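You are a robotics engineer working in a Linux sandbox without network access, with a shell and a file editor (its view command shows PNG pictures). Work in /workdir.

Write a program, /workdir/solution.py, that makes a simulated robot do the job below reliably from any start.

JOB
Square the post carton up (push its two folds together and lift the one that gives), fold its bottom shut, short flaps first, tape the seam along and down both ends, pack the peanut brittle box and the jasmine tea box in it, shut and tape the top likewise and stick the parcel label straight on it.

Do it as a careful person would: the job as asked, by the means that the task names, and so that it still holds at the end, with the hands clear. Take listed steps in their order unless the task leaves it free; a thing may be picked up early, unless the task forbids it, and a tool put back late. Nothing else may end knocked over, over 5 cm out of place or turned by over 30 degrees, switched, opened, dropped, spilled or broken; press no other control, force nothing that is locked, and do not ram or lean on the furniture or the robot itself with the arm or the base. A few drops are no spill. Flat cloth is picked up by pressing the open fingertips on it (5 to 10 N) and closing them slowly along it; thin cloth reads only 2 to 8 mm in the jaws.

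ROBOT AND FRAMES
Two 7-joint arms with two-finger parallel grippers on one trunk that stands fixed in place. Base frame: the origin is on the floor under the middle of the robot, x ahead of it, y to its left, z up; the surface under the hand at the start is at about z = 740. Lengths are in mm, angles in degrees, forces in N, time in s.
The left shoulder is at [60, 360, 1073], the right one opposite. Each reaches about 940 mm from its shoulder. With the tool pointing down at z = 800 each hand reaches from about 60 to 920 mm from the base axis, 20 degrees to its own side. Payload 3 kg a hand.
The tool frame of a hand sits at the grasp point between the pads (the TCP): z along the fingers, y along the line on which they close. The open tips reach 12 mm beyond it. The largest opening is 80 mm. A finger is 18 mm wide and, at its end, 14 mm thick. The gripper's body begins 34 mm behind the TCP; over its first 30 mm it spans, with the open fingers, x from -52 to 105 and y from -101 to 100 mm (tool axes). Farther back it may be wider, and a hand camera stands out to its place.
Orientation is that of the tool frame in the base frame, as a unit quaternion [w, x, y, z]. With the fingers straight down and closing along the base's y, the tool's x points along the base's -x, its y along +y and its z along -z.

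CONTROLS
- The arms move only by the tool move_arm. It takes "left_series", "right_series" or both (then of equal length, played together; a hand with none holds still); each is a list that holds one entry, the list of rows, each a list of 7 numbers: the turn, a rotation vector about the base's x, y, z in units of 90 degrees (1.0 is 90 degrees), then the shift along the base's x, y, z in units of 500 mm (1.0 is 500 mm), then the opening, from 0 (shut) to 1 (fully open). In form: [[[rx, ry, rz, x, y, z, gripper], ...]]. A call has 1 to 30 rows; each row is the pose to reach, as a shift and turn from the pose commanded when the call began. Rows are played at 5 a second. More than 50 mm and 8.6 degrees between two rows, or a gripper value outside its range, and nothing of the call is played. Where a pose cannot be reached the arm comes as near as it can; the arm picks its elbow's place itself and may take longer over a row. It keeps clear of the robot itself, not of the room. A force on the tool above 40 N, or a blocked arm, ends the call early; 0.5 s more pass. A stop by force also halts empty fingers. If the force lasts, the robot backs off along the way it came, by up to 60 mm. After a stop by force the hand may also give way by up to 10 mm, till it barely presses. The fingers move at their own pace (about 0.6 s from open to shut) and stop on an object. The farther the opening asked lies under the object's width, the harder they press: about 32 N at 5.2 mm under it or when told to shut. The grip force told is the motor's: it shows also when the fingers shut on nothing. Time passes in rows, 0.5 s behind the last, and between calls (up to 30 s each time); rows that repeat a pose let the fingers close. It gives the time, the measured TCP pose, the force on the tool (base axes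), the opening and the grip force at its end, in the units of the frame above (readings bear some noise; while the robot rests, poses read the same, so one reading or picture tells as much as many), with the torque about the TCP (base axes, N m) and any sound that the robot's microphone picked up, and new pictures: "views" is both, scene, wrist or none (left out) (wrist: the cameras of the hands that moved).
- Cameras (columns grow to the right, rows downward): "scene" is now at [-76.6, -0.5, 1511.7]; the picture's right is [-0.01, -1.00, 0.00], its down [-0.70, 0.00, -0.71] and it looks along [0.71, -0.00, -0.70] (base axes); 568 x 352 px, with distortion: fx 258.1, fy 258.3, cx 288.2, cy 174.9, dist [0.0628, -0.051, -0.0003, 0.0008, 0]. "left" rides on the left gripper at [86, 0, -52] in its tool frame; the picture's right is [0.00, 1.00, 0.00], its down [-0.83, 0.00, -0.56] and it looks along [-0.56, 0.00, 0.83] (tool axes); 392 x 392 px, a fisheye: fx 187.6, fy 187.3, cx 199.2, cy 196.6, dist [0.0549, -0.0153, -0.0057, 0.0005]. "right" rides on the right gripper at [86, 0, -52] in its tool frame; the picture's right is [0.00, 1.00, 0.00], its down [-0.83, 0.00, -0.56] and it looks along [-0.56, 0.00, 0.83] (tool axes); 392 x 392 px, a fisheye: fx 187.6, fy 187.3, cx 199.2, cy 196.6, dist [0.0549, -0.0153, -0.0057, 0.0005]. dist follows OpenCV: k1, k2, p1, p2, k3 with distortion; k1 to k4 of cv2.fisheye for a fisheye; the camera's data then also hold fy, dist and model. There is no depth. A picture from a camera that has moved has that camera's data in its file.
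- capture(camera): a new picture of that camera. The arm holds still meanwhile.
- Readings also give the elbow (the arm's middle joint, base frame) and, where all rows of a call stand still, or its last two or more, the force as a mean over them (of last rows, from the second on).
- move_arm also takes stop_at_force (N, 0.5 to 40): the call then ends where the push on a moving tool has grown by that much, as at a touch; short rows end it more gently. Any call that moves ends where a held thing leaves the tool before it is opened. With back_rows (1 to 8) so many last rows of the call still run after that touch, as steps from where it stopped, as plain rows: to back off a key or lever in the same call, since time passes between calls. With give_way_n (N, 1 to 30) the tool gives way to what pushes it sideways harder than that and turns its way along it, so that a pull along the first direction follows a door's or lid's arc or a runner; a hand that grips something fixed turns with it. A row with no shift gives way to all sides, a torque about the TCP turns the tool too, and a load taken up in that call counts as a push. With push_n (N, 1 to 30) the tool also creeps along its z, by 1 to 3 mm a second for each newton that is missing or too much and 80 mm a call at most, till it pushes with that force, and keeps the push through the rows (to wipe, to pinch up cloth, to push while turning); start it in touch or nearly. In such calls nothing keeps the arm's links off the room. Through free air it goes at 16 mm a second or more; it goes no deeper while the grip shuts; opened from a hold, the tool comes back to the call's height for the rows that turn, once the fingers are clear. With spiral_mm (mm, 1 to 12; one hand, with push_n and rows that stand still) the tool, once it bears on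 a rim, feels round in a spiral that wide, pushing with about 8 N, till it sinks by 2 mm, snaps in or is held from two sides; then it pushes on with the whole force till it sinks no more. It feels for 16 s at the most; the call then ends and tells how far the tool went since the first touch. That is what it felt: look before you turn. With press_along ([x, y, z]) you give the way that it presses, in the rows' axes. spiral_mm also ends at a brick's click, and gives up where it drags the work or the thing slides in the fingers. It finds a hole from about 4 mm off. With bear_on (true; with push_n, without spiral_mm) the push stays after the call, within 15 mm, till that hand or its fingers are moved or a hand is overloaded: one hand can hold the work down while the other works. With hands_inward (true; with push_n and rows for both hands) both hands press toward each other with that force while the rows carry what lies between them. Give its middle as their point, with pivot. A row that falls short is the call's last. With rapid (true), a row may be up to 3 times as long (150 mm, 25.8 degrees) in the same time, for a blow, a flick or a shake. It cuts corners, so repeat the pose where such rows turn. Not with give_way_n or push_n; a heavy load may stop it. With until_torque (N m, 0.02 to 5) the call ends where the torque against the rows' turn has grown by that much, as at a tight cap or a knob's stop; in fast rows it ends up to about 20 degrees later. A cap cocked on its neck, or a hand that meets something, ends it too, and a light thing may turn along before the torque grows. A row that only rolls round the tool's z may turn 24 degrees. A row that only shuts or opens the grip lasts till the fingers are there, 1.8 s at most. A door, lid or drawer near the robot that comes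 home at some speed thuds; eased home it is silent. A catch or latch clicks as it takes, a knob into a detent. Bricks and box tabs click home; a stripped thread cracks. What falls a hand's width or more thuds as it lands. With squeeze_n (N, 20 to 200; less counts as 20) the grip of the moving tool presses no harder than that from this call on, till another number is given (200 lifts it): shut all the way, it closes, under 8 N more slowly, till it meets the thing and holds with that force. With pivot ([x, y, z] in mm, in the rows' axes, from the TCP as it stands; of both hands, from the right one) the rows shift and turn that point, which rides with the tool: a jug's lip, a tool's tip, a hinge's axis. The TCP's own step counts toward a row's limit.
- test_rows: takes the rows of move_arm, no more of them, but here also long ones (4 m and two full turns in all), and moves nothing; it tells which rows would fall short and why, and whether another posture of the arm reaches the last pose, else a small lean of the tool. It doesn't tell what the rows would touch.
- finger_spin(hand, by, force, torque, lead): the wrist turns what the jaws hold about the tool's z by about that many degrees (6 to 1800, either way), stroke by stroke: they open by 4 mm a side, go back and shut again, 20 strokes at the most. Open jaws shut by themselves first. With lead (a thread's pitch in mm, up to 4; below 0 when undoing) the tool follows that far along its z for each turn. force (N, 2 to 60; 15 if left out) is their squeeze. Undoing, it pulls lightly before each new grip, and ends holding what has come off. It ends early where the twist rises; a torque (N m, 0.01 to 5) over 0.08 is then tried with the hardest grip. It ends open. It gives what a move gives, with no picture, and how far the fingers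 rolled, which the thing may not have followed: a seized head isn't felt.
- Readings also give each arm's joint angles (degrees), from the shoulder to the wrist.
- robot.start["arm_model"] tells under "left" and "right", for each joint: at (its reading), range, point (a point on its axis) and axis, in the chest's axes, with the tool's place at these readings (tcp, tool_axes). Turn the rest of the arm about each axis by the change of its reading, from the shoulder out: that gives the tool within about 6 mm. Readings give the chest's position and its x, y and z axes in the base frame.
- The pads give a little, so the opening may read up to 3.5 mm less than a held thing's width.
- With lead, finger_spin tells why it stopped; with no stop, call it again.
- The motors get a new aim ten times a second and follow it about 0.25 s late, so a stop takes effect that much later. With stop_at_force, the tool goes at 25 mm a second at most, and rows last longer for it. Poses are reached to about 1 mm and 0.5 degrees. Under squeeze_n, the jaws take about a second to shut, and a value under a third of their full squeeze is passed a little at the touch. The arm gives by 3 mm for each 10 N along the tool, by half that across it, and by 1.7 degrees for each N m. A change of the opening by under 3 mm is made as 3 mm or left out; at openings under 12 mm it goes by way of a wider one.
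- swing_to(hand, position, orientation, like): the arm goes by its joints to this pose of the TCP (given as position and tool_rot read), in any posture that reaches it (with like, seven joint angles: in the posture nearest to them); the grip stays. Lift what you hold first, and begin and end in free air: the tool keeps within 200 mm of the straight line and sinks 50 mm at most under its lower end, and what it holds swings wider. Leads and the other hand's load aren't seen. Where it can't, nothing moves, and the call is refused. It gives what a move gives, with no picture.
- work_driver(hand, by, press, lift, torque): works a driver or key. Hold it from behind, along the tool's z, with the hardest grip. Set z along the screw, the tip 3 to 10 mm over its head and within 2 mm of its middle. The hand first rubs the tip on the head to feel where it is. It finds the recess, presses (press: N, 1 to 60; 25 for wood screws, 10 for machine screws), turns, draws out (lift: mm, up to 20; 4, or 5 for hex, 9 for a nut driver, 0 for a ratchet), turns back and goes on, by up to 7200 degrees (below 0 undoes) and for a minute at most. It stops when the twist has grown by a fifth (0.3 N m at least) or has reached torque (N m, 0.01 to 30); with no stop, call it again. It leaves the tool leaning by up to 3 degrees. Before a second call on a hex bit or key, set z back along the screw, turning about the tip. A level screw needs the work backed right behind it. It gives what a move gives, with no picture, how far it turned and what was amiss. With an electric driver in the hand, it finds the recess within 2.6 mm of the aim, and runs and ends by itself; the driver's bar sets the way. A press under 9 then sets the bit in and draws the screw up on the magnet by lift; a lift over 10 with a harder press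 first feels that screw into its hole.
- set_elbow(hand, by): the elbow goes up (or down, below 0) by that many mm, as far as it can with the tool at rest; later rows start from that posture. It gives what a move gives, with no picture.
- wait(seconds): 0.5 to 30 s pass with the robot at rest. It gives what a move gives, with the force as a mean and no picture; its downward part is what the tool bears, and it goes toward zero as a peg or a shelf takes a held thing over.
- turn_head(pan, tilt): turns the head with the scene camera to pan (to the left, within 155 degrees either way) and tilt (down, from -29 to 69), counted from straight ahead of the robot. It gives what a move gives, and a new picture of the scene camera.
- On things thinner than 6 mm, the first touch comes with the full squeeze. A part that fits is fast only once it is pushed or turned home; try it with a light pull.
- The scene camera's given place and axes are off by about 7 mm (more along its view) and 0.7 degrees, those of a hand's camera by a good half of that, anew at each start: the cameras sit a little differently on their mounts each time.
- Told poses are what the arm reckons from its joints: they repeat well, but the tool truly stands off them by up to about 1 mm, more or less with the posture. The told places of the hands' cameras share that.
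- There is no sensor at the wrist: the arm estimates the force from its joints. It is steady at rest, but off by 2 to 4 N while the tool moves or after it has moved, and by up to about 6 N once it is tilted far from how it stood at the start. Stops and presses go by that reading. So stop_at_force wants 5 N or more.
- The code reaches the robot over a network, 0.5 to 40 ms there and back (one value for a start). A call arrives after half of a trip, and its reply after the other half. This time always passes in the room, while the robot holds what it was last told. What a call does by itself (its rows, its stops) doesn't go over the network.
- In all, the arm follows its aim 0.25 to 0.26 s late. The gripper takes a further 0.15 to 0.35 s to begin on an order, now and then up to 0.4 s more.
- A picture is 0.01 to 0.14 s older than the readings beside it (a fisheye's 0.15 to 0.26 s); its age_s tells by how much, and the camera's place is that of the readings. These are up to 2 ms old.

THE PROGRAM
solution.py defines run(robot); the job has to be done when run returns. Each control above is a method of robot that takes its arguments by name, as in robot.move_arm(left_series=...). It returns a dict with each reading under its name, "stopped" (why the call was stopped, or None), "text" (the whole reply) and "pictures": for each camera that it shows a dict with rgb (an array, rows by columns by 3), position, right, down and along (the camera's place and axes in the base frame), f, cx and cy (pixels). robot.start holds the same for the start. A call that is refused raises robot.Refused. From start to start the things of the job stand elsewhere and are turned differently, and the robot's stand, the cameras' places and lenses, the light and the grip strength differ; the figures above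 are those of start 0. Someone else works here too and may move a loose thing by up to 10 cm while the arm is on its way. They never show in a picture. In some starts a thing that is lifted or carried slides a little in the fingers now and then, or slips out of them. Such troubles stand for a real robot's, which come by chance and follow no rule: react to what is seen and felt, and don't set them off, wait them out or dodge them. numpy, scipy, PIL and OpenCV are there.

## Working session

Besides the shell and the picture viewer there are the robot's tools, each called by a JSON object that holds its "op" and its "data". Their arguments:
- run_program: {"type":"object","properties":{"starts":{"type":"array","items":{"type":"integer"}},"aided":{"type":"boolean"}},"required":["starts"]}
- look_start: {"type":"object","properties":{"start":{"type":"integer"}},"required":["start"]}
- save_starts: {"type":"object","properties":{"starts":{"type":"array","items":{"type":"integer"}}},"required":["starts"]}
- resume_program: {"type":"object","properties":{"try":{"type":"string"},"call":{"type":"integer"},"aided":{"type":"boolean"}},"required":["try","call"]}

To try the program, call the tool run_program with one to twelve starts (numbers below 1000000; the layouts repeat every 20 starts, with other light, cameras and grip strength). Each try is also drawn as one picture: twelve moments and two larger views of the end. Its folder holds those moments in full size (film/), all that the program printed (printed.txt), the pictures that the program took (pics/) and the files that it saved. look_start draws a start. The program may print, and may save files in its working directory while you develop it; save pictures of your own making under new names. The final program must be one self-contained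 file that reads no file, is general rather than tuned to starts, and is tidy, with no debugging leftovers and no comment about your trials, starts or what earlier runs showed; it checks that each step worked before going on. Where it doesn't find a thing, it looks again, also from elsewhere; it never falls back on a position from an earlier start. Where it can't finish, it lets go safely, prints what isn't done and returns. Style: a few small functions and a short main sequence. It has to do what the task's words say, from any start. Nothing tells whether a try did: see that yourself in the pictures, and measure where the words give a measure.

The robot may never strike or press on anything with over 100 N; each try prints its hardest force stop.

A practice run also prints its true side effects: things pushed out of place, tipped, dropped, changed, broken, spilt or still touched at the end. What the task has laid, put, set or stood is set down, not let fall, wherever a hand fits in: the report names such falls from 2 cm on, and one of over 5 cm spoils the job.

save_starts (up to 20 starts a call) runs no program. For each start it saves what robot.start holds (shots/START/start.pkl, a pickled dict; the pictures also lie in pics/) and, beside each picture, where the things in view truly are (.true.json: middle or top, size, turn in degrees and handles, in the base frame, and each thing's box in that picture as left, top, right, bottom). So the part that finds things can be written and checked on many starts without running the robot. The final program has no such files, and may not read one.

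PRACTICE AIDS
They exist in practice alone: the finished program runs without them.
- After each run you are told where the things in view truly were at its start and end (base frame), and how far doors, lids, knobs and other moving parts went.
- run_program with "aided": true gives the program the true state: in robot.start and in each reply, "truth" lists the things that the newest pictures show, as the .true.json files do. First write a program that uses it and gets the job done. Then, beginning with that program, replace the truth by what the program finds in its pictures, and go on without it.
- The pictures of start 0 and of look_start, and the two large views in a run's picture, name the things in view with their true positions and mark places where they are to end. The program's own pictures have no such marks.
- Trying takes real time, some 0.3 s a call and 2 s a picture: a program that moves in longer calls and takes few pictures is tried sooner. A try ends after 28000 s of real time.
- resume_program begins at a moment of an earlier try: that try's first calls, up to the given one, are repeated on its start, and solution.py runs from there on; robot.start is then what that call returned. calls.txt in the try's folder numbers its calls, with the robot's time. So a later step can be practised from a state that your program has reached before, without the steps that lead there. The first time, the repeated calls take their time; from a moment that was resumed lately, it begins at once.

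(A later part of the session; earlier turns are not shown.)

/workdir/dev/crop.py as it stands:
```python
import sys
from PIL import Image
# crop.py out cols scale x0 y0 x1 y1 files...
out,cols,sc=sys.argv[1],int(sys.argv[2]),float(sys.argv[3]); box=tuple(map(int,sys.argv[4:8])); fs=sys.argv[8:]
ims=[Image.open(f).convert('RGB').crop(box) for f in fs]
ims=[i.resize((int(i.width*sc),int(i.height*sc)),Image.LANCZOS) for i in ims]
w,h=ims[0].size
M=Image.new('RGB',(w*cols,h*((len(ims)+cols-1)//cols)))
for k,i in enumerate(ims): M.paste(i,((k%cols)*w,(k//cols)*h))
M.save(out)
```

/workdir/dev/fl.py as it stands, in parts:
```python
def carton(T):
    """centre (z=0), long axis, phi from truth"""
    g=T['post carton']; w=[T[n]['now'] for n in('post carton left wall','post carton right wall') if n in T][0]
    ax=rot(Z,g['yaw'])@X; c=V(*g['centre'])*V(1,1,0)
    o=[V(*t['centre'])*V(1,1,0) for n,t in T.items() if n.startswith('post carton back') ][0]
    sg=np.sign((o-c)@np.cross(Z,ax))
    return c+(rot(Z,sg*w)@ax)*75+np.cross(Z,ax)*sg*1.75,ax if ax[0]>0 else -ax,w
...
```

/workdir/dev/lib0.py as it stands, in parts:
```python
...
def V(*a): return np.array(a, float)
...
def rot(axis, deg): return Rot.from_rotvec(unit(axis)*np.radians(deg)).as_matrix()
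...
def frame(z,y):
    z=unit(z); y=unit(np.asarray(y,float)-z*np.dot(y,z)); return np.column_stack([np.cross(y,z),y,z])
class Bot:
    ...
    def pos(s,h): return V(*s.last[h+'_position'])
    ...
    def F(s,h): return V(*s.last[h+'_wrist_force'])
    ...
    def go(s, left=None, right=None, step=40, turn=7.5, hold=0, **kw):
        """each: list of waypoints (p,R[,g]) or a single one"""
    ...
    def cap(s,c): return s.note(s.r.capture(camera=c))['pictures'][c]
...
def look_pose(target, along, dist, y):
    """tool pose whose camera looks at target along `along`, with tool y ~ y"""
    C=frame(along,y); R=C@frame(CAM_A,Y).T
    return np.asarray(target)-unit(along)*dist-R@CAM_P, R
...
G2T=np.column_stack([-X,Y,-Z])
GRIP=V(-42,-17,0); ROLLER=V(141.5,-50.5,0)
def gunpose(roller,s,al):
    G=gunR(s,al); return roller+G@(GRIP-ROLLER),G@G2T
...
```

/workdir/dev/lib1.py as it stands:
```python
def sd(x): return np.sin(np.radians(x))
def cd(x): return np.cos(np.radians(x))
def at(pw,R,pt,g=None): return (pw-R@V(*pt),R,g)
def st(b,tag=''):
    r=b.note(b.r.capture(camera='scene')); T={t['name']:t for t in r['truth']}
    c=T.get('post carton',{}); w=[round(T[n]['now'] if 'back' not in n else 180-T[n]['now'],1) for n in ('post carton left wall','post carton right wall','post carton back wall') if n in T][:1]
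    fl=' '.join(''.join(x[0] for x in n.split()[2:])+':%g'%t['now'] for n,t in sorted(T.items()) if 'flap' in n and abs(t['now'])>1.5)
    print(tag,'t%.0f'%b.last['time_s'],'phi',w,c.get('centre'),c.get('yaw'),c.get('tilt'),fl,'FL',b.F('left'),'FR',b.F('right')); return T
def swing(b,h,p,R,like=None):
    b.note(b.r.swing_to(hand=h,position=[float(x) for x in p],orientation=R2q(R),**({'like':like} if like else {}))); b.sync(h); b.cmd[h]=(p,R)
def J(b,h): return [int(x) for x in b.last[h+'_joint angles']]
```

{"op": "resume_program", "data": {"try": "031_start19", "call": 140, "aided": true}}

```text
start 19: the program ran to its end; ended at 232 s after 20 calls; force stops 0; side effects: pc carton back bottom is still touched; pc carton front bottom is still touched; pc gun is still touched; picture: runs/032_start19/film.png
truly, at the start (base frame, mm): post carton middle [642.0, -225.0, 742.0], turned -90.0 degrees; peanut brittle box middle [614.0, 32.0, 758.0], turned -96.0 degrees; post carton inside top [597.0, -225.0, 818.0], turned -90.0 degrees; jasmine tea box middle [525.0, 179.0, 760.0], turned 162.0 degrees; parcel label middle [717.0, 30.0, 815.0], turned -90.0 degrees; post carton back bottom flap middle [553.0, -375.0, 751.0], turned to 0.0 degrees (shut 90.0, open 0.0); label feeder middle [743.0, 30.0, 777.0], turned -90.0 degrees; post carton front bottom flap middle [553.0, -225.0, 742.0], turned to 0.0 degrees (shut 90.0, open 0.0); post carton left bottom flap middle [557.0, -190.0, 748.0], turned to 0.0 degrees (shut 90.0, open 0.0); post carton back wall middle [642.0, -375.0, 751.0], turned to 178.0 degrees (shut 90.0, open 0.0); post carton left wall middle [642.0, -190.0, 748.0], turned to 2.0 degrees (shut 90.0, open 0.0);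 post carton back top flap middle [731.0, -375.0, 751.0], turned to 0.0 degrees (shut 90.0, open 0.0); post carton front top flap middle [731.0, -225.0, 742.0], turned to 0.0 degrees (shut 90.0, open 0.0); post carton left top flap middle [727.0, -190.0, 748.0], turned to 0.0 degrees (shut 90.0, open 0.0); red tape gun middle [651.0, -636.0, 769.0], turned 10.0 degrees
truly, at the end (base frame, mm): post carton middle [617.0, -366.0, 866.0], turned -2.0 degrees; peanut brittle box middle [614.0, 32.0, 758.0], turned -96.0 degrees; post carton inside top [620.0, -289.0, 911.0], turned -2.0 degrees; jasmine tea box middle [525.0, 179.0, 760.0], turned 162.0 degrees; parcel label middle [717.0, 30.0, 815.0], turned -90.0 degrees; post carton left bottom flap middle [547.0, -287.0, 914.0], turned to 89.4 degrees (shut 90.0, open 0.0); red tape gun middle [635.0, -290.0, 1115.0], turned 0.0 degrees; post carton left wall middle [509.0, -285.0, 866.0], turned to 88.9 degrees (shut 90.0, open 0.0); post carton back bottom flap middle [624.0, -249.0, 927.0], turned to 74.8 degrees (shut 90.0, open 0.0); post carton front bottom flap middle [618.0, -328.0, 922.0], turned to 83.1 degrees (shut 90.0, open 0.0); post carton back wall middle [625.0, -212.0, 866.0], turned to 91.1 degrees (shut 90.0, open 0.0); post carton back top flap middle [625.0, -214.0, 778.0], turned to 2.4 degrees (shut 90.0, open 0.0); label feeder middle [743.0, 30.0, 777.0], turned -90.0 degrees
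truly, parts that move: post carton back bottom flap turns from 90 (shut) to 0 (open) degrees: 0 at the start, 0 to 80.1 on the way, 74.8 at the end; post carton front bottom flap turns from 90 (shut) to 0 (open) degrees: 0 at the start, -1.4 to 89.9 on the way, 83.1 at the end; post carton left bottom flap turns from 90 (shut) to 0 (open) degrees: 0 at the start, 0 to 89.7 on the way, 89.4 at the end; post carton back wall turns from 90 (shut) to 0 (open) degrees: 178 at the start, 90.7 to 178 on the way, 91.1 at the end; post carton left wall turns from 90 (shut) to 0 (open) degrees: 2 at the start, 2 to 89.3 on the way, 88.9 at the end; post carton back top flap turns from 90 (shut) to 0 (open) degrees: 0 at the start, -0.8 to 3.4 on the way, 2.4 at the end; post carton front top flap turns from 90 (shut) to 0 (open) degrees: 0 at the start, 0 to 3.9 on the way, 1.4 at the end; post carton left top flap turns from 90 (shut) to 0 (open) degrees: 0 at the start, 0 to 0 on the way, -0 at the end
nged by as much as was asked; the commanded pose now l
27.682172865021357
 t 220.2 | l [ 523.  -263.1  940.7] err 0.0 F [-0.5 -0.5 -1.3] w 39.6 | r [ 707.3 -292.7 1130.6] err 0.0 F [ 0.9 -2.5 -2.7] w 21.8
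 t 221.7 | l [ 523.  -262.5  939.9] err 1.0 F [ 0.5  0.5 -4.2] w 39.6 | r [ 707.3 -292.6 1129.6] err 2.1 F [ 0.2 -3.7  3.8] w 21.8
 t 224.2 | l [ 522.9 -262.6  939.8] err 1.0 F [ 0.1  0.7 -4.6] w 39.6 | r [ 677.5 -291.  1129.2] err 1.8 F [ 2.6 -2.5  4. ] w 21.8
70 t224 phi [88.9] [617.0, -365.0, 866.0] -2.0 90 bbf:79.9 btf:3.4 fbf:85.5 lbf:89.5 FL [ 0.1  0.7 -4.6] FR [ 2.6 -2.5  4. ]
[] [-0.12, -0.04, 0.42] (array([-43.5,  17.6,  -0.8]), array([50.6,  0.1, -1.6]))
 t 226.7 | l [ 522.9 -262.6  939.7] err 1.1 F [-0.1  0.7 -5.1] w 39.6 | r [ 647.4 -290.4 1129.2] err 1.7 F [ 2.3 -3.   5.5] w 21.8
40 t227 phi [88.9] [617.0, -365.0, 866.0] -2.0 90 bbf:80 btf:3.4 fbf:85.6 lbf:89.5 FL [-0.1  0.7 -5.1] FR [ 2.3 -3.   5.5]
[] [-0.07, -0.16, 0.43] (array([-43.6,  17.5,  -0.5]), array([50.6,  0.3, -1.2]))
 t 229.2 | l [ 522.9 -262.6  939.7] err 1.1 F [-0.2  0.6 -5.2] w 39.6 | r [ 617.7 -289.1 1128.9] err 1.6 F [ 3.3 -2.4  4.9] w 21.8
10 t229 phi [88.9] [617.0, -365.0, 866.0] -2.0 90 bbf:80.1 btf:3.4 fbf:85.6 lbf:89.5 FL [-0.2  0.6 -5.2] FR [ 3.3 -2.4  4.9]
[] [-0.09, -0.09, 0.53] (array([-43.2,  17.4,  -0.8]), array([51. ,  0. , -1.5]))
 t 231.6 | l [ 522.6 -263.4  943. ] err 2.4 F [1.1 0.4 1.9] w 40.0 | r [ 607.2 -288.4 1151.8] err 1.2 F [-0.3 -0.4 -6.8] w 21.8
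 t232 phi [88.9] [617.0, -366.0, 866.0] -2.0 90 bbf:74.8 btf:2.4 fbf:83.1 lbf:89.4 FL [1.1 0.4 1.9] FR [-0.3 -0.4 -6.8]
['post carton', 'peanut brittle box', 'post carton inside', 'jasmine tea box', 'parcel label', 'post carton left bottom flap', 'red tape gun', 'post carton left wall', 'post carton back bottom flap', 'post carton front bottom flap', 'post carton back wall', 'post carton back top flap', 'label feeder']
, -77.8, 90.1, 57.1, 31.4, 33.6]
left_elbow: [12.0, 37.0, 1089.7]
right_position: [607.2, -288.4, 1151.8]
right_tool_rot: [-0.423, 0.441, 0.551, 0.568]
right_wrist_force: [-0.3, -0.4, -6.8]
right_mean force: [-0.4, -0.36, -6.7]
right_moment: [0.2, 0.3, 0.18]
right_grip_width: 21.8
right_gripper_force: 26.6
right_joint angles: [-62.6, 14.1, 50.5, 118.1, 74.9, 92.4, 38.9]
right_elbow: [175.0, -444.1, 1367.1]
right joints allow a turn about the tool's z of: [80.0, -250.0]
chest position: [0.1, 0.1, 1073.0]
chest axes: [[1.0, 0.0, 0.0], [0.0, 1.0, 0.0], [0.0, 0.0, 1.0]]
head pan, tilt: [0.8, 46.6]
```

```bash
cd /workdir; head -8 runs/032_start19/printed.txt; ls runs/032_start19/pics/*.png; python3 dev/crop.py /tmp/m.png 3 3 300 60 500 240 $(ls runs/032_start19/pics/*scene.png)
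```

```text
l t209 phi [89.0] [618.0, -366.0, 866.0] -2.0 90 bbf:74.3 btf:1.8 fbf:82.6 lbf:89.3 rbf:89.1 FL [ 1.7 -0.1  0.8] FR [ 0.4 -1.  -3.8]
press t211 phi [89.0] [618.0, -366.0, 866.0] -2.0 90 bbf:75.2 btf:1.6 fbf:83.4 ftf:1.6 lbf:89.4 rbf:89.2 FL [1.6 0.3 8. ] FR [ 1.  -1.5 -2.9]
[-52, 31, 49, 95, 67, 84, 49] (array([-43. ,  17.7,  -0.5]), array([49.7,  0.4, -1.2]))
STOP stopped in row 5 (right hand): the force on the tool changed by as much as was asked; the commanded pose now l
27.682172865021357
 t 220.2 | l [ 523.  -263.1  940.7] err 0.0 F [-0.5 -0.5 -1.3] w 39.6 | r [ 707.3 -292.7 1130.6] err 0.0 F [ 0.9 -2.5 -2.7] w 21.8
 t 221.7 | l [ 523.  -262.5  939.9] err 1.0 F [ 0.5  0.5 -4.2] w 39.6 | r [ 707.3 -292.6 1129.6] err 2.1 F [ 0.2 -3.7  3.8] w 21.8
 t 224.2 | l [ 522.9 -262.6  939.8] err 1.0 F [ 0.1  0.7 -4.6] w 39.6 | r [ 677.5 -291.  1129.2] err 1.8 F [ 2.6 -2.5  4. ] w 21.8
runs/032_start19/pics/179_scene.png
runs/032_start19/pics/181_scene.png
runs/032_start19/pics/184_right.png
runs/032_start19/pics/190_scene.png
runs/032_start19/pics/191_right.png
runs/032_start19/pics/193_scene.png
runs/032_start19/pics/194_right.png
runs/032_start19/pics/196_scene.png
runs/032_start19/pics/197_right.png
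runs/032_start19/pics/199_scene.png
```

View /tmp/m.png

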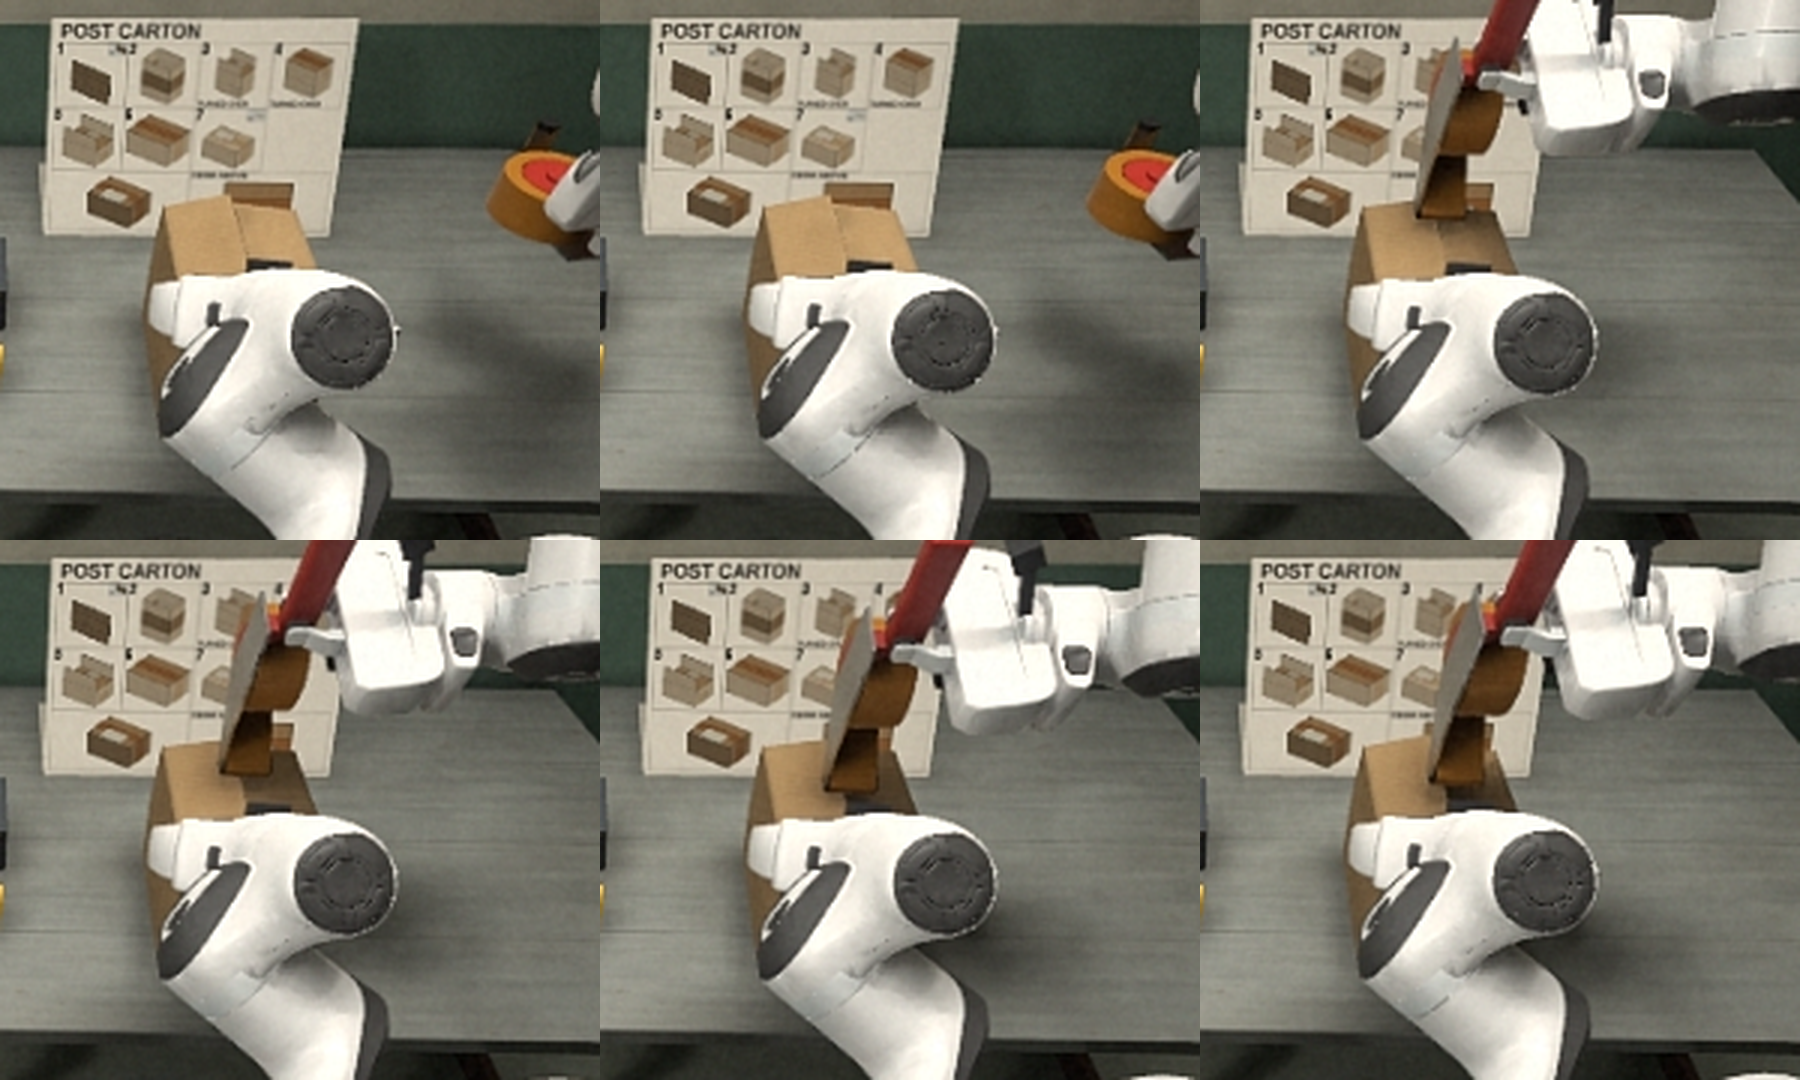

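```bash
cd /workdir/dev; cat > t6.py <<'E'
def run(robot):
    b=Bot(robot)
    g=b.truth['red tape gun']; c=V(*g['centre']); u=rot(Z,g['yaw'])@X; G=np.column_stack([u,np.cross(Z,u),Z]); pg=c+G@GRIP; Rg=G@G2T
    b.go(right=(pg+Z*150,Rg,.6)); b.go(right=(pg,Rg),step=15); b.go(right=(pg,Rg,0),hold=3); b.go(right=(pg+Z*250,Rg),step=20)
    b.go(left=(V(640,-130,900),rot(X,-30)@frame(-Z,X),0)); b.go(left=(V(640,-130,780),None),step=20); b.go(left=(V(640,-130,750),None),step=3,stop_at_force=12)
    for th,y in((-60,-440),(-35,-380),(0,-320),(30,-260),(49,-380)):
        al=th-90; G=lambda x,z: (*gunpose(V(x,y,z),-X,al),0); x0=690 if th<20 else 640
        b.go(right=G(x0,850),step=25,turn=5); b.go(right=G(x0,785),step=15)
        b.go(right=G(x0,750),step=2,stop_at_force=8); z=b.pos('right')[2]-G(x0,0)[0][2]
        b.go(right=G(x0,z-3),step=2,hold=5); F=b.F('right')
        b.go(right=G(x0-50,z-3),step=4,hold=2); print(th,round(z),F,b.F('right'),b.last['right_moment'],b.last['right_grip_width'])
        b.go(right=G(x0-70,z+40),step=4,hold=2); print(b.F('right')); b.cap('scene')
E
cat lib0.py lib1.py t6.py > ../solution.py
```

```text
(no output)
```

{"op": "run_program", "data": {"starts": [19], "aided": true}}

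```text
start 19: the program ran to its end; ended at 96 s after 42 calls; force stops 0; side effects: pc gun is still touched; pc brittle is still touched; picture: runs/033_start19/film.png
truly, at the start (base frame, mm): post carton middle [642.0, -225.0, 742.0], turned -90.0 degrees; peanut brittle box middle [614.0, 32.0, 758.0], turned -96.0 degrees; post carton inside top [597.0, -225.0, 818.0], turned -90.0 degrees; jasmine tea box middle [525.0, 179.0, 760.0], turned 162.0 degrees; parcel label middle [717.0, 30.0, 815.0], turned -90.0 degrees; post carton back bottom flap middle [553.0, -375.0, 751.0], turned to 0.0 degrees (shut 90.0, open 0.0); label feeder middle [743.0, 30.0, 777.0], turned -90.0 degrees; post carton front bottom flap middle [553.0, -225.0, 742.0], turned to 0.0 degrees (shut 90.0, open 0.0); post carton left bottom flap middle [557.0, -190.0, 748.0], turned to 0.0 degrees (shut 90.0, open 0.0); post carton back wall middle [642.0, -375.0, 751.0], turned to 178.0 degrees (shut 90.0, open 0.0); post carton left wall middle [642.0, -190.0, 748.0], turned to 2.0 degrees (shut 90.0, open 0.0); post carton back top flap middle [731.0, -375.0, 751.0], turned to 0.0 degrees (shut 90.0, open 0.0); post carton front top flap middle [731.0, -225.0, 742.0], turned to 0.0 degrees (shut 90.0, open 0.0); post carton left top flap middle [727.0, -190.0, 748.0], turned to 0.0 degrees (shut 90.0, open 0.0); red tape gun middle [651.0, -636.0, 769.0], turned 10.0 degrees
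truly, at the end (base frame, mm): post carton middle [642.0, -225.0, 742.0], turned -90.0 degrees; peanut brittle box middle [614.0, 32.0, 758.0], turned -96.0 degrees; post carton inside top [597.0, -225.0, 818.0], turned -90.0 degrees; jasmine tea box middle [525.0, 179.0, 760.0], turned 162.0 degrees; parcel label middle [717.0, 30.0, 815.0], turned -90.0 degrees; post carton left wall middle [642.0, -190.0, 748.0], turned to 2.0 degrees (shut 90.0, open 0.0); red tape gun middle [709.0, -381.0, 876.0], turned -180.0 degrees; post carton left bottom flap middle [557.0, -190.0, 748.0], turned to 0.2 degrees (shut 90.0, open 0.0); post carton left top flap middle [727.0, -190.0, 748.0], turned to 0.0 degrees (shut 90.0, open 0.0); post carton front bottom flap middle [553.0, -225.0, 742.0], turned to 0.1 degrees (shut 90.0, open 0.0); post carton front top flap middle [731.0, -225.0, 742.0], turned to 0.1 degrees (shut 90.0, open 0.0); post carton back top flap middle [731.0, -375.0, 751.0], turned to 0.4 degrees (shut 90.0, open 0.0); post carton back wall middle [642.0, -375.0, 751.0], turned to 178.0 degrees (shut 90.0, open 0.0); label feeder middle [743.0, 30.0, 777.0], turned -90.0 degrees; post carton back bottom flap middle [553.0, -375.0, 751.0], turned to 0.4 degrees (shut 90.0, open 0.0); leaflet middle [991.0, -300.0, 873.0], turned -90.0 degrees
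truly, parts that move: post carton back bottom flap turns from 90 (shut) to 0 (open) degrees: 0 at the start, 0 to 0.4 on the way, 0.4 at the end; post carton front bottom flap turns from 90 (shut) to 0 (open) degrees: 0 at the start, 0 to 0.1 on the way, 0.1 at the end; post carton left bottom flap turns from 90 (shut) to 0 (open) degrees: 0 at the start, 0 to 0.2 on the way, 0.2 at the end; post carton back wall turns from 90 (shut) to 0 (open) degrees: 178 at the start, 178 to 178 on the way, 178 at the end; post carton left wall turns from 90 (shut) to 0 (open) degrees: 2 at the start, 2 to 2 on the way, 2 at the end; post carton back top flap turns from 90 (shut) to 0 (open) degrees: 0 at the start, 0 to 0.5 on the way, 0.4 at the end; post carton front top flap turns from 90 (shut) to 0 (open) degrees: 0 at the start, 0 to 0.1 on the way, 0.1 at the end; post carton left top flap turns from 90 (shut) to 0 (open) degrees: 0 at the start, 0 to 0 on the way, 0 at the end
STOP stopped in row 5 (left hand): the force on the tool changed by as much as was asked; the commanded pose now li
-60 752 [ 0.1 -1.9  0.7] [ 1.8 -1.8  0.4] [0.33, -0.48, 0.3] 22.9
[ 1.2 -2.2 -6.1]
STOP stopped in row 13 (right hand): the force on the tool changed by as much as was asked; the commanded pose now 
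-35 765 [-0.2 -2.9  2.9] [ 2.3 -2.8  2.2] [0.3, -0.44, 0.45] 21.8
[ 1.3 -1.9 -7.5]
STOP stopped in row 13 (right hand): the force on the tool changed by as much as was asked; the commanded pose now 
0 767 [ 1.1 -1.   3.3] [ 3.7 -1.8  6.3] [-0.03, 0.53, 0.42] 21.8
[ 2.2 -1.2 -7.6]
STOP stopped in row 18 (right hand): the force on the tool changed by as much as was asked; the commanded pose now 
30 758 [ 2.5 -1.9  3.4] [ 1.7 -2.8  0.5] [0.21, 0.97, 0.43] 23.7
[ 0.9 -3.7 -6.3]
STOP stopped in row 4 (right hand): the force on the tool changed by as much as was asked; the commanded pose now l
49 785 [ 6.3 -1.6  2.5] [ 4.3 -3.4  6.2] [0.26, 0.06, 0.38] 21.8
[ 3.3 -2.1 -6.8]
```

```bash
cd /workdir; python3 dev/crop.py /tmp/m.png 3 2.6 280 60 520 260 $(ls runs/033_start19/pics/*scene.png | tail -5) 
```

```text
(no output)
```

View /tmp/m.png

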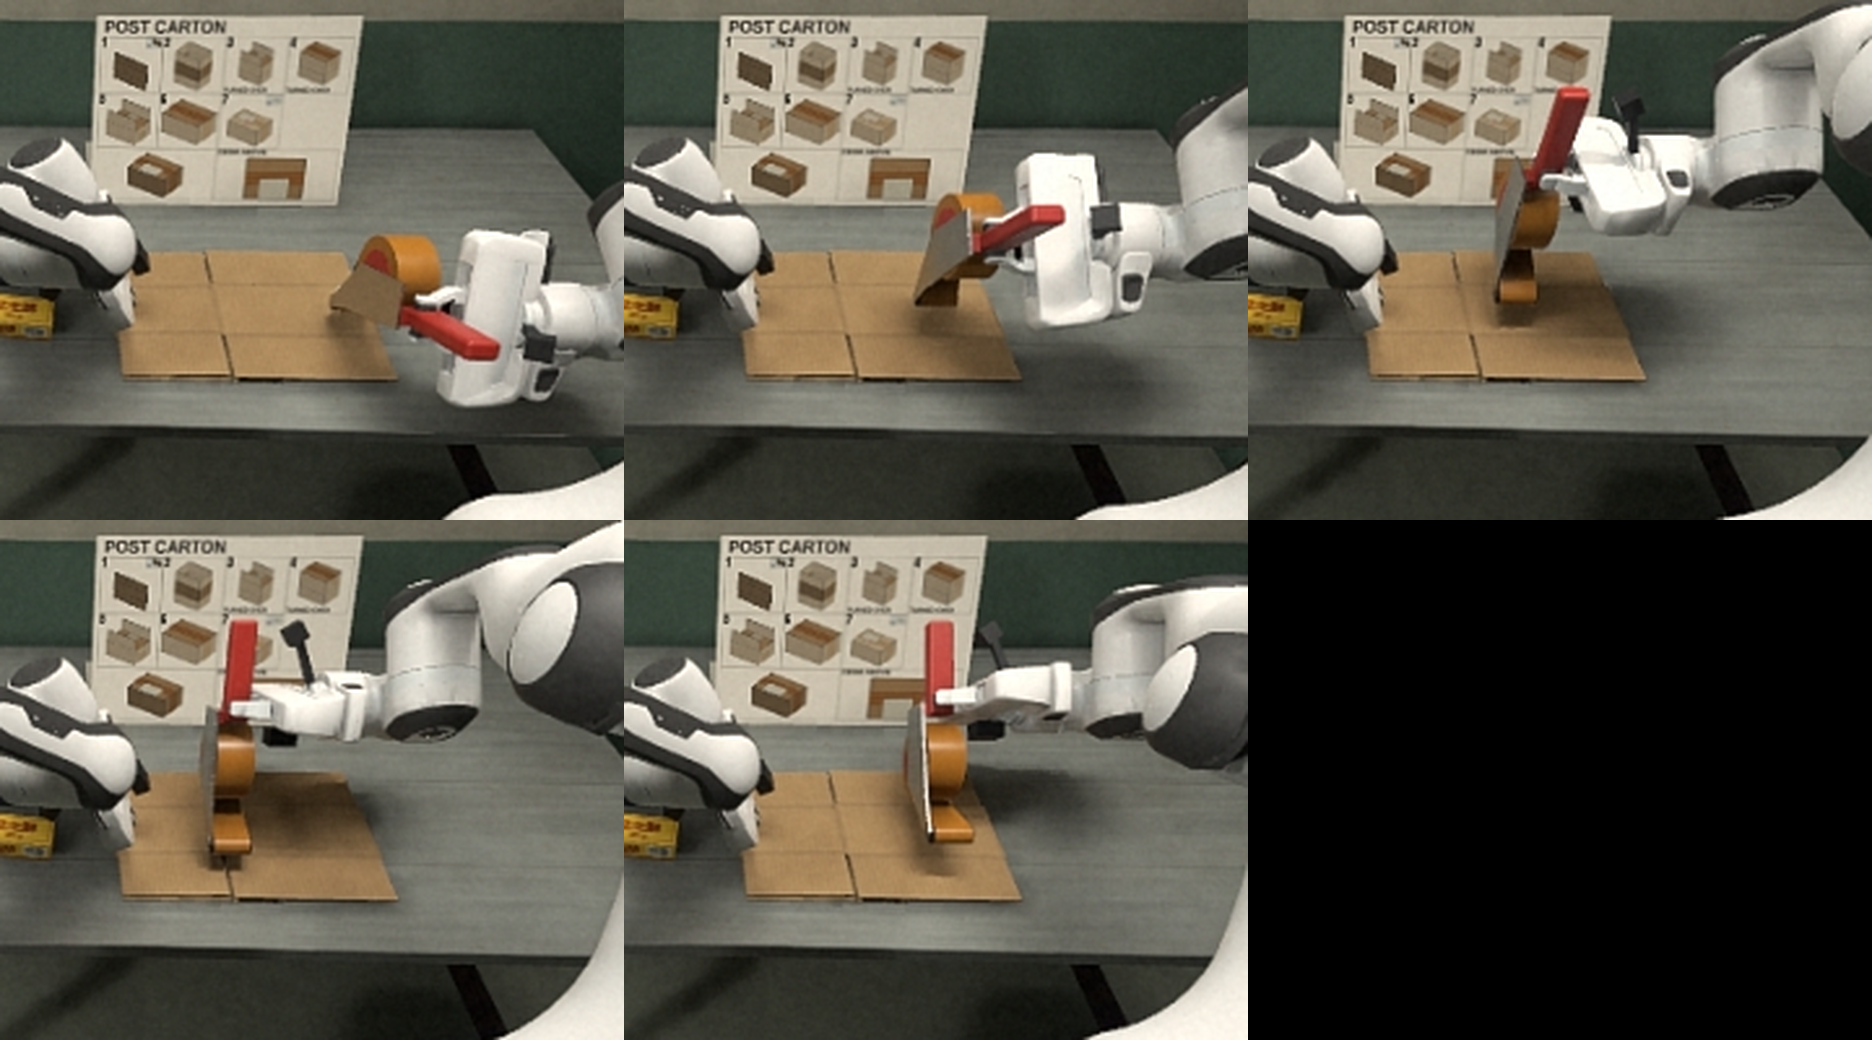

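```bash
cd /workdir/dev; cat > t5.py <<'E'
def run(robot):
    b=Bot(robot); H=917
    p,R=b.cmd['left']; b.go(left=[(p+Z*20,R,.7),(p+Z*60,R,1)],step=4,hold=2)
    W,ax,w=carton(st(b,'l')); lt=np.cross(Z,ax); s=-ax
    RH=frame(ax*sd(50)-Z*cd(50),lt)
    Hd=lambda z,w: at(W-ax*85+Z*(H+1.75+z),RH,(9,0,12),w/80)
    b.go(left=Hd(55,70),step=15); b.go(left=[Hd(40,70),Hd(30,56),Hd(20,46),Hd(10,40),Hd(2,40)],step=4,hold=2); st(b,'h2')
    b.go(left=Hd(-2,40),step=2,hold=2); st(b,'h-2')
    b.go(left=Hd(-5,40),step=2,hold=2); W,ax,w=carton(st(b,'h-5')); s=-ax
    G=lambda x,z,al: (*gunpose(W+ax*x+Z*(H+z),s,al),0)
    p,R,_=G(100,80,-105); b.go(right=(b.cmd['right'][0]+Z*150,b.cmd['right'][1])); b.go(right=(p,R,0),step=25,turn=5)
    b.go(right=G(100,25,-105),step=15)
    b.go(right=G(100,0,-105),step=2,stop_at_force=8); z=b.pos('right')[2]-G(100,0,-105)[0][2]; print(z)
    b.go(right=G(100,z-3,-105),step=2,hold=3)
    for x in(70,20):
        r=b.go(right=G(x,z-3,-105),step=4,hold=2); st(b,x)
    b.go(right=G(10,50,-105),step=4,hold=2); T=st(b)
E
cat lib0.py lib1.py fl.py t5.py > ../solution.py
```

```text
(no output)
```

{"op": "resume_program", "data": {"try": "031_start19", "call": 140, "aided": true}}

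```text
start 19: the program ran to its end; ended at 241 s after 20 calls; force stops 0; side effects: pc carton back bottom is still touched; pc carton front bottom is still touched; pc gun is still touched; picture: runs/034_start19/film.png
truly, at the start (base frame, mm): post carton middle [642.0, -225.0, 742.0], turned -90.0 degrees; peanut brittle box middle [614.0, 32.0, 758.0], turned -96.0 degrees; post carton inside top [597.0, -225.0, 818.0], turned -90.0 degrees; jasmine tea box middle [525.0, 179.0, 760.0], turned 162.0 degrees; parcel label middle [717.0, 30.0, 815.0], turned -90.0 degrees; post carton back bottom flap middle [553.0, -375.0, 751.0], turned to 0.0 degrees (shut 90.0, open 0.0); label feeder middle [743.0, 30.0, 777.0], turned -90.0 degrees; post carton front bottom flap middle [553.0, -225.0, 742.0], turned to 0.0 degrees (shut 90.0, open 0.0); post carton left bottom flap middle [557.0, -190.0, 748.0], turned to 0.0 degrees (shut 90.0, open 0.0); post carton back wall middle [642.0, -375.0, 751.0], turned to 178.0 degrees (shut 90.0, open 0.0); post carton left wall middle [642.0, -190.0, 748.0], turned to 2.0 degrees (shut 90.0, open 0.0); post carton back top flap middle [731.0, -375.0, 751.0], turned to 0.0 degrees (shut 90.0, open 0.0); post carton front top flap middle [731.0, -225.0, 742.0], turned to 0.0 degrees (shut 90.0, open 0.0); post carton left top flap middle [727.0, -190.0, 748.0], turned to 0.0 degrees (shut 90.0, open 0.0); red tape gun middle [651.0, -636.0, 769.0], turned 10.0 degrees
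truly, at the end (base frame, mm): post carton middle [615.0, -375.0, 866.0], turned -1.0 degrees; peanut brittle box middle [614.0, 32.0, 758.0], turned -96.0 degrees; post carton inside top [617.0, -299.0, 911.0], turned -1.0 degrees; jasmine tea box middle [525.0, 179.0, 760.0], turned 162.0 degrees; parcel label middle [717.0, 30.0, 815.0], turned -90.0 degrees; post carton left bottom flap middle [544.0, -297.0, 913.0], turned to 90.0 degrees (shut 90.0, open 0.0); red tape gun middle [640.0, -300.0, 1115.0], turned 3.0 degrees; post carton left wall middle [506.0, -296.0, 866.0], turned to 89.3 degrees (shut 90.0, open 0.0); post carton front bottom flap middle [616.0, -337.0, 917.0], turned to 90.3 degrees (shut 90.0, open 0.0); post carton back bottom flap middle [620.0, -260.0, 917.0], turned to 90.3 degrees (shut 90.0, open 0.0); post carton back wall middle [621.0, -222.0, 866.0], turned to 90.7 degrees (shut 90.0, open 0.0); post carton left top flap middle [506.0, -296.0, 782.0], turned to -0.0 degrees (shut 90.0, open 0.0); post carton back top flap middle [621.0, -222.0, 778.0], turned to 0.8 degrees (shut 90.0, open 0.0); label feeder middle [743.0, 30.0, 777.0], turned -90.0 degrees
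truly, parts that move: post carton back bottom flap turns from 90 (shut) to 0 (open) degrees: 0 at the start, 0 to 90.3 on the way, 90.3 at the end; post carton front bottom flap turns from 90 (shut) to 0 (open) degrees: 0 at the start, 0 to 90.3 on the way, 90.3 at the end; post carton left bottom flap turns from 90 (shut) to 0 (open) degrees: 0 at the start, 0 to 90 on the way, 90 at the end; post carton back wall turns from 90 (shut) to 0 (open) degrees: 178 at the start, 90.7 to 178 on the way, 90.7 at the end; post carton left wall turns from 90 (shut) to 0 (open) degrees: 2 at the start, 2 to 89.3 on the way, 89.3 at the end; post carton back top flap turns from 90 (shut) to 0 (open) degrees: 0 at the start, 0 to 1.8 on the way, 0.8 at the end; post carton front top flap turns from 90 (shut) to 0 (open) degrees: 0 at the start, 0 to 1.4 on the way, 1.1 at the end; post carton left top flap turns from 90 (shut) to 0 (open) degrees: 0 at the start, 0 to 0 on the way, -0 at the end
l t213 phi [89.1] [615.0, -375.0, 866.0] -2.0 90 bbf:44 fbf:46 lbf:87.4 rbf:87.2 FL [ 0.4  2.3 -5.4] FR [ 1.  -1.5 -2.9]
h2 t218 phi [89.3] [615.0, -375.0, 866.0] -1.0 90 bbf:87.1 fbf:86.9 lbf:89.5 FL [ 0.1 -1.4  4.1] FR [ 1.1 -0.9 -3. ]
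h-2 t219 phi [89.3] [615.0, -375.0, 866.0] -1.0 90 bbf:90.1 fbf:89.9 lbf:89.8 FL [0.2 0.  4.7] FR [ 0.9 -0.8 -3.1]
h-5 t220 phi [89.3] [615.0, -375.0, 866.0] -1.0 90 bbf:90.3 fbf:90.3 lbf:90 FL [-2.1 -0.6  9. ] FR [ 1.1 -0.9 -3.1]
STOP stopped in row 9 (right hand): the force on the tool changed by as much as was asked; the commanded pose now l
14.882172865021403
70 t235 phi [89.3] [615.0, -375.0, 866.0] -1.0 90 bbf:90.3 fbf:90.3 lbf:90 FL [ 1.2  1.6 -2.8] FR [ 2.5 -2.1  2.9]
20 t238 phi [89.3] [615.0, -375.0, 866.0] -1.0 90 bbf:90.3 fbf:90.3 lbf:90 FL [ 1.2  1.6 -2.6] FR [ 2.5 -0.8  2.9]
 t241 phi [89.3] [615.0, -375.0, 866.0] -1.0 90 bbf:90.3 fbf:90.3 lbf:90 FL [ 1.2  1.5 -2.4] FR [ 2.2 -1.5 -6.3]
```

```bash
cd /workdir; python3 dev/crop.py /tmp/m.png 3 3 300 60 500 240 $(ls runs/034_start19/pics/*scene.png | tail -3) 
```

```text
(no output)
```

View /tmp/m.png

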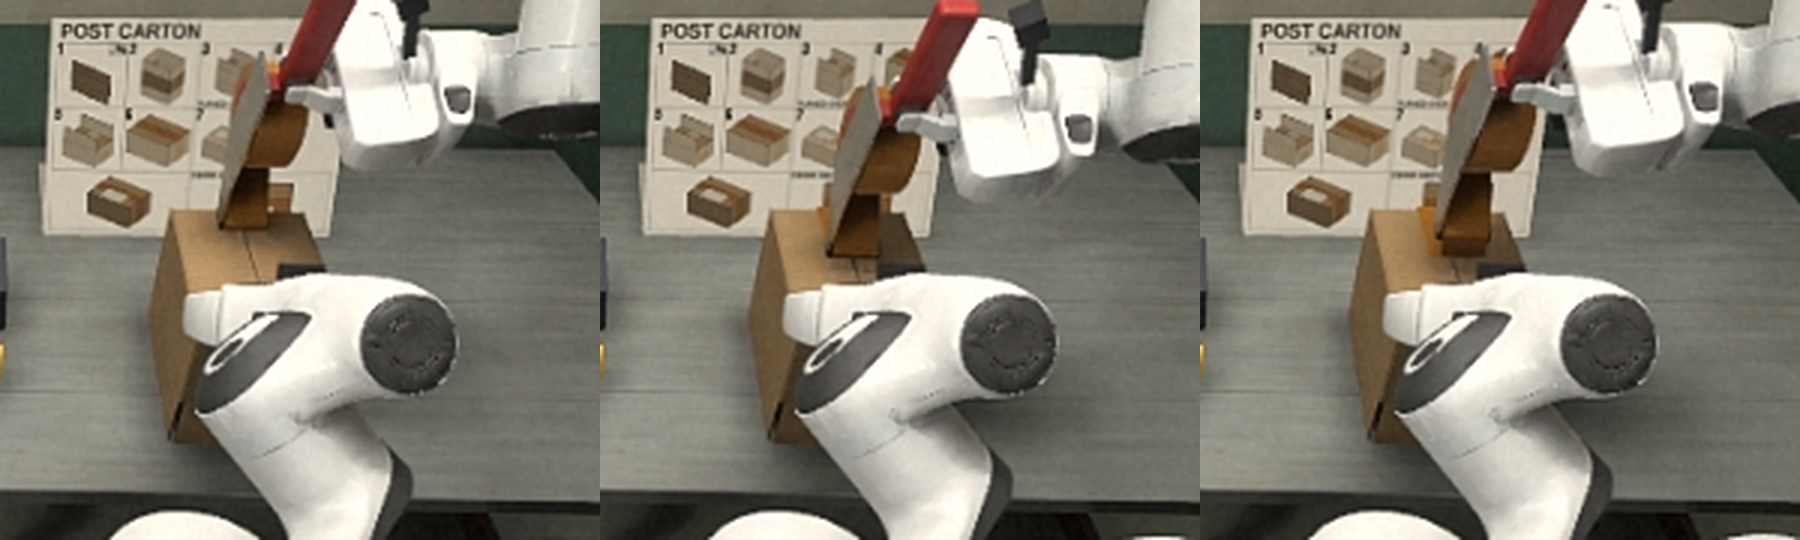

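```bash
cd /workdir/dev; cat > tp.py <<'E'
def reseat(b,H):
    p,R=b.cmd['left']; b.go(left=[(p+Z*20,R,.7),(p+Z*60,R,1)],step=4,hold=2)
    W,ax,w=carton(st(b,'l')); lt=np.cross(Z,ax)
    RH=frame(ax*sd(50)-Z*cd(50),lt)
    Hd=lambda z,w: at(W-ax*85+Z*(H+1.75+z),RH,(9,0,12),w/80)
    b.go(left=Hd(55,70),step=15); b.go(left=[Hd(40,70),Hd(30,56),Hd(20,46),Hd(10,40),Hd(2,40),Hd(-6,40)],step=4,hold=2)
    return carton(st(b,'held'))[:2]
def M(b,tag): print(tag,'F',b.F('right'),'M',b.last['right_moment'],'w',b.last['right_grip_width'],'FL',b.F('left'),[v for k,v in b.last.items() if 'sound' in k])
def peek(b,h,tgt,along,dist,y,like=None):
    p,R=look_pose(tgt,along,dist,y); swing(b,h,p,R,like); b.cap(h)
E
cat > t5.py <<'E'
def run(robot):
    b=Bot(robot); H=917
    W,ax=reseat(b,H); lt=np.cross(Z,ax); s=-ax
    G=lambda x,z,al: (*gunpose(W+ax*x+Z*(H+z),s,al),0)
    p,R,_=G(145,60,-88); b.go(right=(b.cmd['right'][0]+Z*150,b.cmd['right'][1])); b.go(right=(p,R,0),step=25,turn=5)
    b.go(right=G(145,-50,-88),step=15); print(J(b,'right'))
    for x in(132,127,124,121): b.go(right=G(x,-50,-88),step=2,hold=3); M(b,x)
    b.go(right=G(121,-4,-88),step=3,hold=2); M(b,'up')
    b.go(right=[G(111+10*cd(a),-2+14*sd(a),-88-a*.15) for a in np.linspace(15,90,8)]+[G(80,12,-102)],step=4,hold=2); M(b,'top'); st(b)
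    p,R=b.cmd['left']; b.go(left=[(p+Z*20-ax*20,R),(p+Z*80-ax*60+lt*100,R)],step=15)
    R=frame(-lt-Z,ax); L=lambda z: at(W+ax*30+lt*56+Z*(H+1.75+z),R,(9,0,12),1)
    swing(b,'left',L(40)[0]+lt*60,R,[43,44,0,81,59,35,-91]); b.go(left=L(10),step=15); b.go(left=L(-4),step=2,hold=2); st(b,'hold2'); b.cap('left')
    b.go(right=[G(-40,12,-102),G(-105,11,-135)],step=5,turn=2,hold=2); M(b,'end')
    b.go(right=[G(-111-10*sd(a),-2+13*cd(a),-135-a/6) for a in np.linspace(0,90,8)],step=3,hold=2); M(b,'corner')
    b.go(right=G(-121,-55,-150),step=3,hold=2); M(b,'down'); st(b)
    for al in(-140,-130,-120,-110): b.go(right=G(-121-max(0,al+128)*.4,-55,al),turn=2,hold=2); M(b,al); b.cap('scene')
    b.go(right=G(-160,-55,-110),step=3,hold=2); M(b,'away'); st(b)
E
cat lib0.py lib1.py fl.py tp.py t5.py > ../solution.py
```

```text
(no output)
```

{"op": "resume_program", "data": {"try": "031_start19", "call": 140, "aided": true}}

```text
start 19: the program ran to its end; ended at 311 s after 40 calls; force stops 0; side effects: pc carton back bottom is still touched; pc gun is still touched; picture: runs/035_start19/film.png
truly, at the start (base frame, mm): post carton middle [642.0, -225.0, 742.0], turned -90.0 degrees; peanut brittle box middle [614.0, 32.0, 758.0], turned -96.0 degrees; post carton inside top [597.0, -225.0, 818.0], turned -90.0 degrees; jasmine tea box middle [525.0, 179.0, 760.0], turned 162.0 degrees; parcel label middle [717.0, 30.0, 815.0], turned -90.0 degrees; post carton back bottom flap middle [553.0, -375.0, 751.0], turned to 0.0 degrees (shut 90.0, open 0.0); label feeder middle [743.0, 30.0, 777.0], turned -90.0 degrees; post carton front bottom flap middle [553.0, -225.0, 742.0], turned to 0.0 degrees (shut 90.0, open 0.0); post carton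 left bottom flap middle [557.0, -190.0, 748.0], turned to 0.0 degrees (shut 90.0, open 0.0); post carton back wall middle [642.0, -375.0, 751.0], turned to 178.0 degrees (shut 90.0, open 0.0); post carton left wall middle [642.0, -190.0, 748.0], turned to 2.0 degrees (shut 90.0, open 0.0); post carton back top flap middle [731.0, -375.0, 751.0], turned to 0.0 degrees (shut 90.0, open 0.0); post carton front top flap middle [731.0, -225.0, 742.0], turned to 0.0 degrees (shut 90.0, open 0.0); post carton left top flap middle [727.0, -190.0, 748.0], turned to 0.0 degrees (shut 90.0, open 0.0); red tape gun middle [651.0, -636.0, 769.0], turned 10.0 degrees
truly, at the end (base frame, mm): peanut brittle box middle [614.0, 32.0, 758.0], turned -96.0 degrees; post carton inside top [627.0, -298.0, 911.0], turned 1.0 degrees; jasmine tea box middle [525.0, 179.0, 760.0], turned 162.0 degrees; parcel label middle [717.0, 30.0, 815.0], turned -90.0 degrees; post carton back bottom flap middle [628.0, -260.0, 917.0], turned to 90.2 degrees (shut 90.0, open 0.0); red tape gun middle [457.0, -297.0, 1012.0], turned 1.0 degrees; post carton back wall middle [627.0, -221.0, 866.0], turned to 90.7 degrees (shut 90.0, open 0.0); post carton front bottom flap middle [627.0, -337.0, 917.0], turned to 90.1 degrees (shut 90.0, open 0.0); post carton left bottom flap middle [554.0, -300.0, 913.0], turned to 89.9 degrees (shut 90.0, open 0.0); post carton back top flap middle [627.0, -222.0, 778.0], turned to 0.3 degrees (shut 90.0, open 0.0); post carton left wall middle [516.0, -300.0, 866.0], turned to 89.3 degrees (shut 90.0, open 0.0); post carton left top flap middle [516.0, -300.0, 782.0], turned to -0.0 degrees (shut 90.0, open 0.0); label feeder middle [743.0, 30.0, 777.0], turned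 -90.0 degrees; leaflet middle [991.0, -300.0, 873.0], turned -90.0 degrees
truly, parts that move: post carton back bottom flap turns from 90 (shut) to 0 (open) degrees: 0 at the start, 0 to 90.3 on the way, 90.2 at the end; post carton front bottom flap turns from 90 (shut) to 0 (open) degrees: 0 at the start, 0 to 90.3 on the way, 90.1 at the end; post carton left bottom flap turns from 90 (shut) to 0 (open) degrees: 0 at the start, 0 to 90 on the way, 89.9 at the end; post carton back wall turns from 90 (shut) to 0 (open) degrees: 178 at the start, 90.7 to 178 on the way, 90.7 at the end; post carton left wall turns from 90 (shut) to 0 (open) degrees: 2 at the start, 2 to 89.3 on the way, 89.3 at the end; post carton back top flap turns from 90 (shut) to 0 (open) degrees: 0 at the start, 0 to 1.8 on the way, 0.3 at the end; post carton front top flap turns from 90 (shut) to 0 (open) degrees: 0 at the start, 0 to 1.4 on the way, 1.1 at the end; post carton left top flap turns from 90 (shut) to 0 (open) degrees: 0 at the start, 0 to 0 on the way, -0 at the end
l t213 phi [89.1] [615.0, -375.0, 866.0] -2.0 90 bbf:44 fbf:46 lbf:87.4 rbf:87.2 FL [ 0.4  2.3 -5.4] FR [ 1.  -1.5 -2.9]
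held t218 phi [89.3] [615.0, -375.0, 866.0] -1.0 90 bbf:90.3 fbf:90.3 lbf:90 FL [-0.1  0.  12.1] FR [ 1.1 -0.9 -3.2]
STOP SHORT row 10 (row 10: the arm is stretched; short by 4.0 mm and 1.0 degrees)
STOP SHORT row 1 (row 1: the arm is stretched; short by 8.0 mm and 2.0 degrees)
[-33, 55, 35, 30, 1, 126, 17]
STOP SHORT row 8 (row 8: the arm is stretched; short by 4.0 mm and 1.0 degrees)
132 F [-0.6 -0.2 -4.2] M [0.06, 0.32, 0.18] w 21.8 FL [-1.8  0.4 13.1] []
STOP SHORT row 15 (row 15: the arm is stretched; short by 3.0 mm and 1.0 degrees)
127 F [ 0.3 -0.7 -4.1] M [0.12, 0.41, 0.25] w 21.8 FL [ 1.3 -0.1 10.5] []
124 F [ 2.2 -0.6 -6.6] M [0.16, 0.01, 0.39] w 21.8 FL [ 0.7  0.9 12.5] []
121 F [ 5.  -0.6 -6.5] M [0.11, -0.22, 0.45] w 21.8 FL [ 0.7  0.9 12.5] []
up F [ 3.6 -1.8 -5.4] M [-0.03, -0.15, 0.22] w 21.8 FL [ 0.8  1.  12.6] []
top F [ 1.6 -1.3  3. ] M [0.06, 0.11, 0.41] w 21.8 FL [ 0.1  1.9 12.2] []
 t265 phi [89.3] [615.0, -375.0, 866.0] -1.0 90 bbf:90.3 fbf:90.3 lbf:90 FL [ 0.1  1.9 12.2] FR [ 1.6 -1.3  3. ]
hold2 t275 phi [89.2] [615.0, -375.0, 866.0] -1.0 90 bbf:90.2 fbf:90.3 lbf:90 FL [ 2.1 -0.6  6. ] FR [ 1.5 -1.8  3.4]
end F [ 0.5 -0.9 -1.9] M [0.17, 0.0, 0.45] w 22.2 FL [ 1.3 -1.6  5.2] []
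corner F [-0.4 -1.6 -6. ] M [0.13, 0.59, 0.28] w 21.8 FL [ 4.2 -1.4  4.6] []
down F [-1.6 -1.5 -6.2] M [0.24, 0.65, 0.31] w 21.8 FL [ 4.  -1.2  4.7] []
 t300 phi [89.2] None None None bbf:90.2 fbf:90.2 lbf:89.9 FL [ 4.  -1.2  4.7] FR [-1.6 -1.5 -6.2]
-140 F [-1.  -3.  -5.8] M [0.14, 0.85, 0.41] w 21.8 FL [ 4.  -1.6  4.2] []
-130 F [-2.3 -3.1 -5.7] M [0.13, 0.71, 0.19] w 21.8 FL [ 4.2 -1.6  4.3] []
-120 F [-2.8 -0.7 -2.9] M [0.23, 0.74, 0.45] w 21.8 FL [5.  0.  3.8] []
-110 F [-7.6 -2.9  3.1] M [0.23, 0.85, 0.42] w 22.6 FL [4.9 0.3 4.3] []
away F [-0.3 -1.2 -6. ] M [0.2, 0.43, 0.3] w 21.8 FL [3.8 0.5 4.9] []
 t311 phi [89.3] None None None bbf:90.2 fbf:90.1 lbf:89.9 FL [3.8 0.5 4.9] FR [-0.3 -1.2 -6. ]
```

```bash
cd /workdir; python3 dev/crop.py /tmp/m.png 3 2.6 300 60 520 280 $(ls runs/035_start19/pics/*scene.png | tail -8 | sed -n '1p;2p;3p;5p;7p;8p') 
```

```text
(no output)
```

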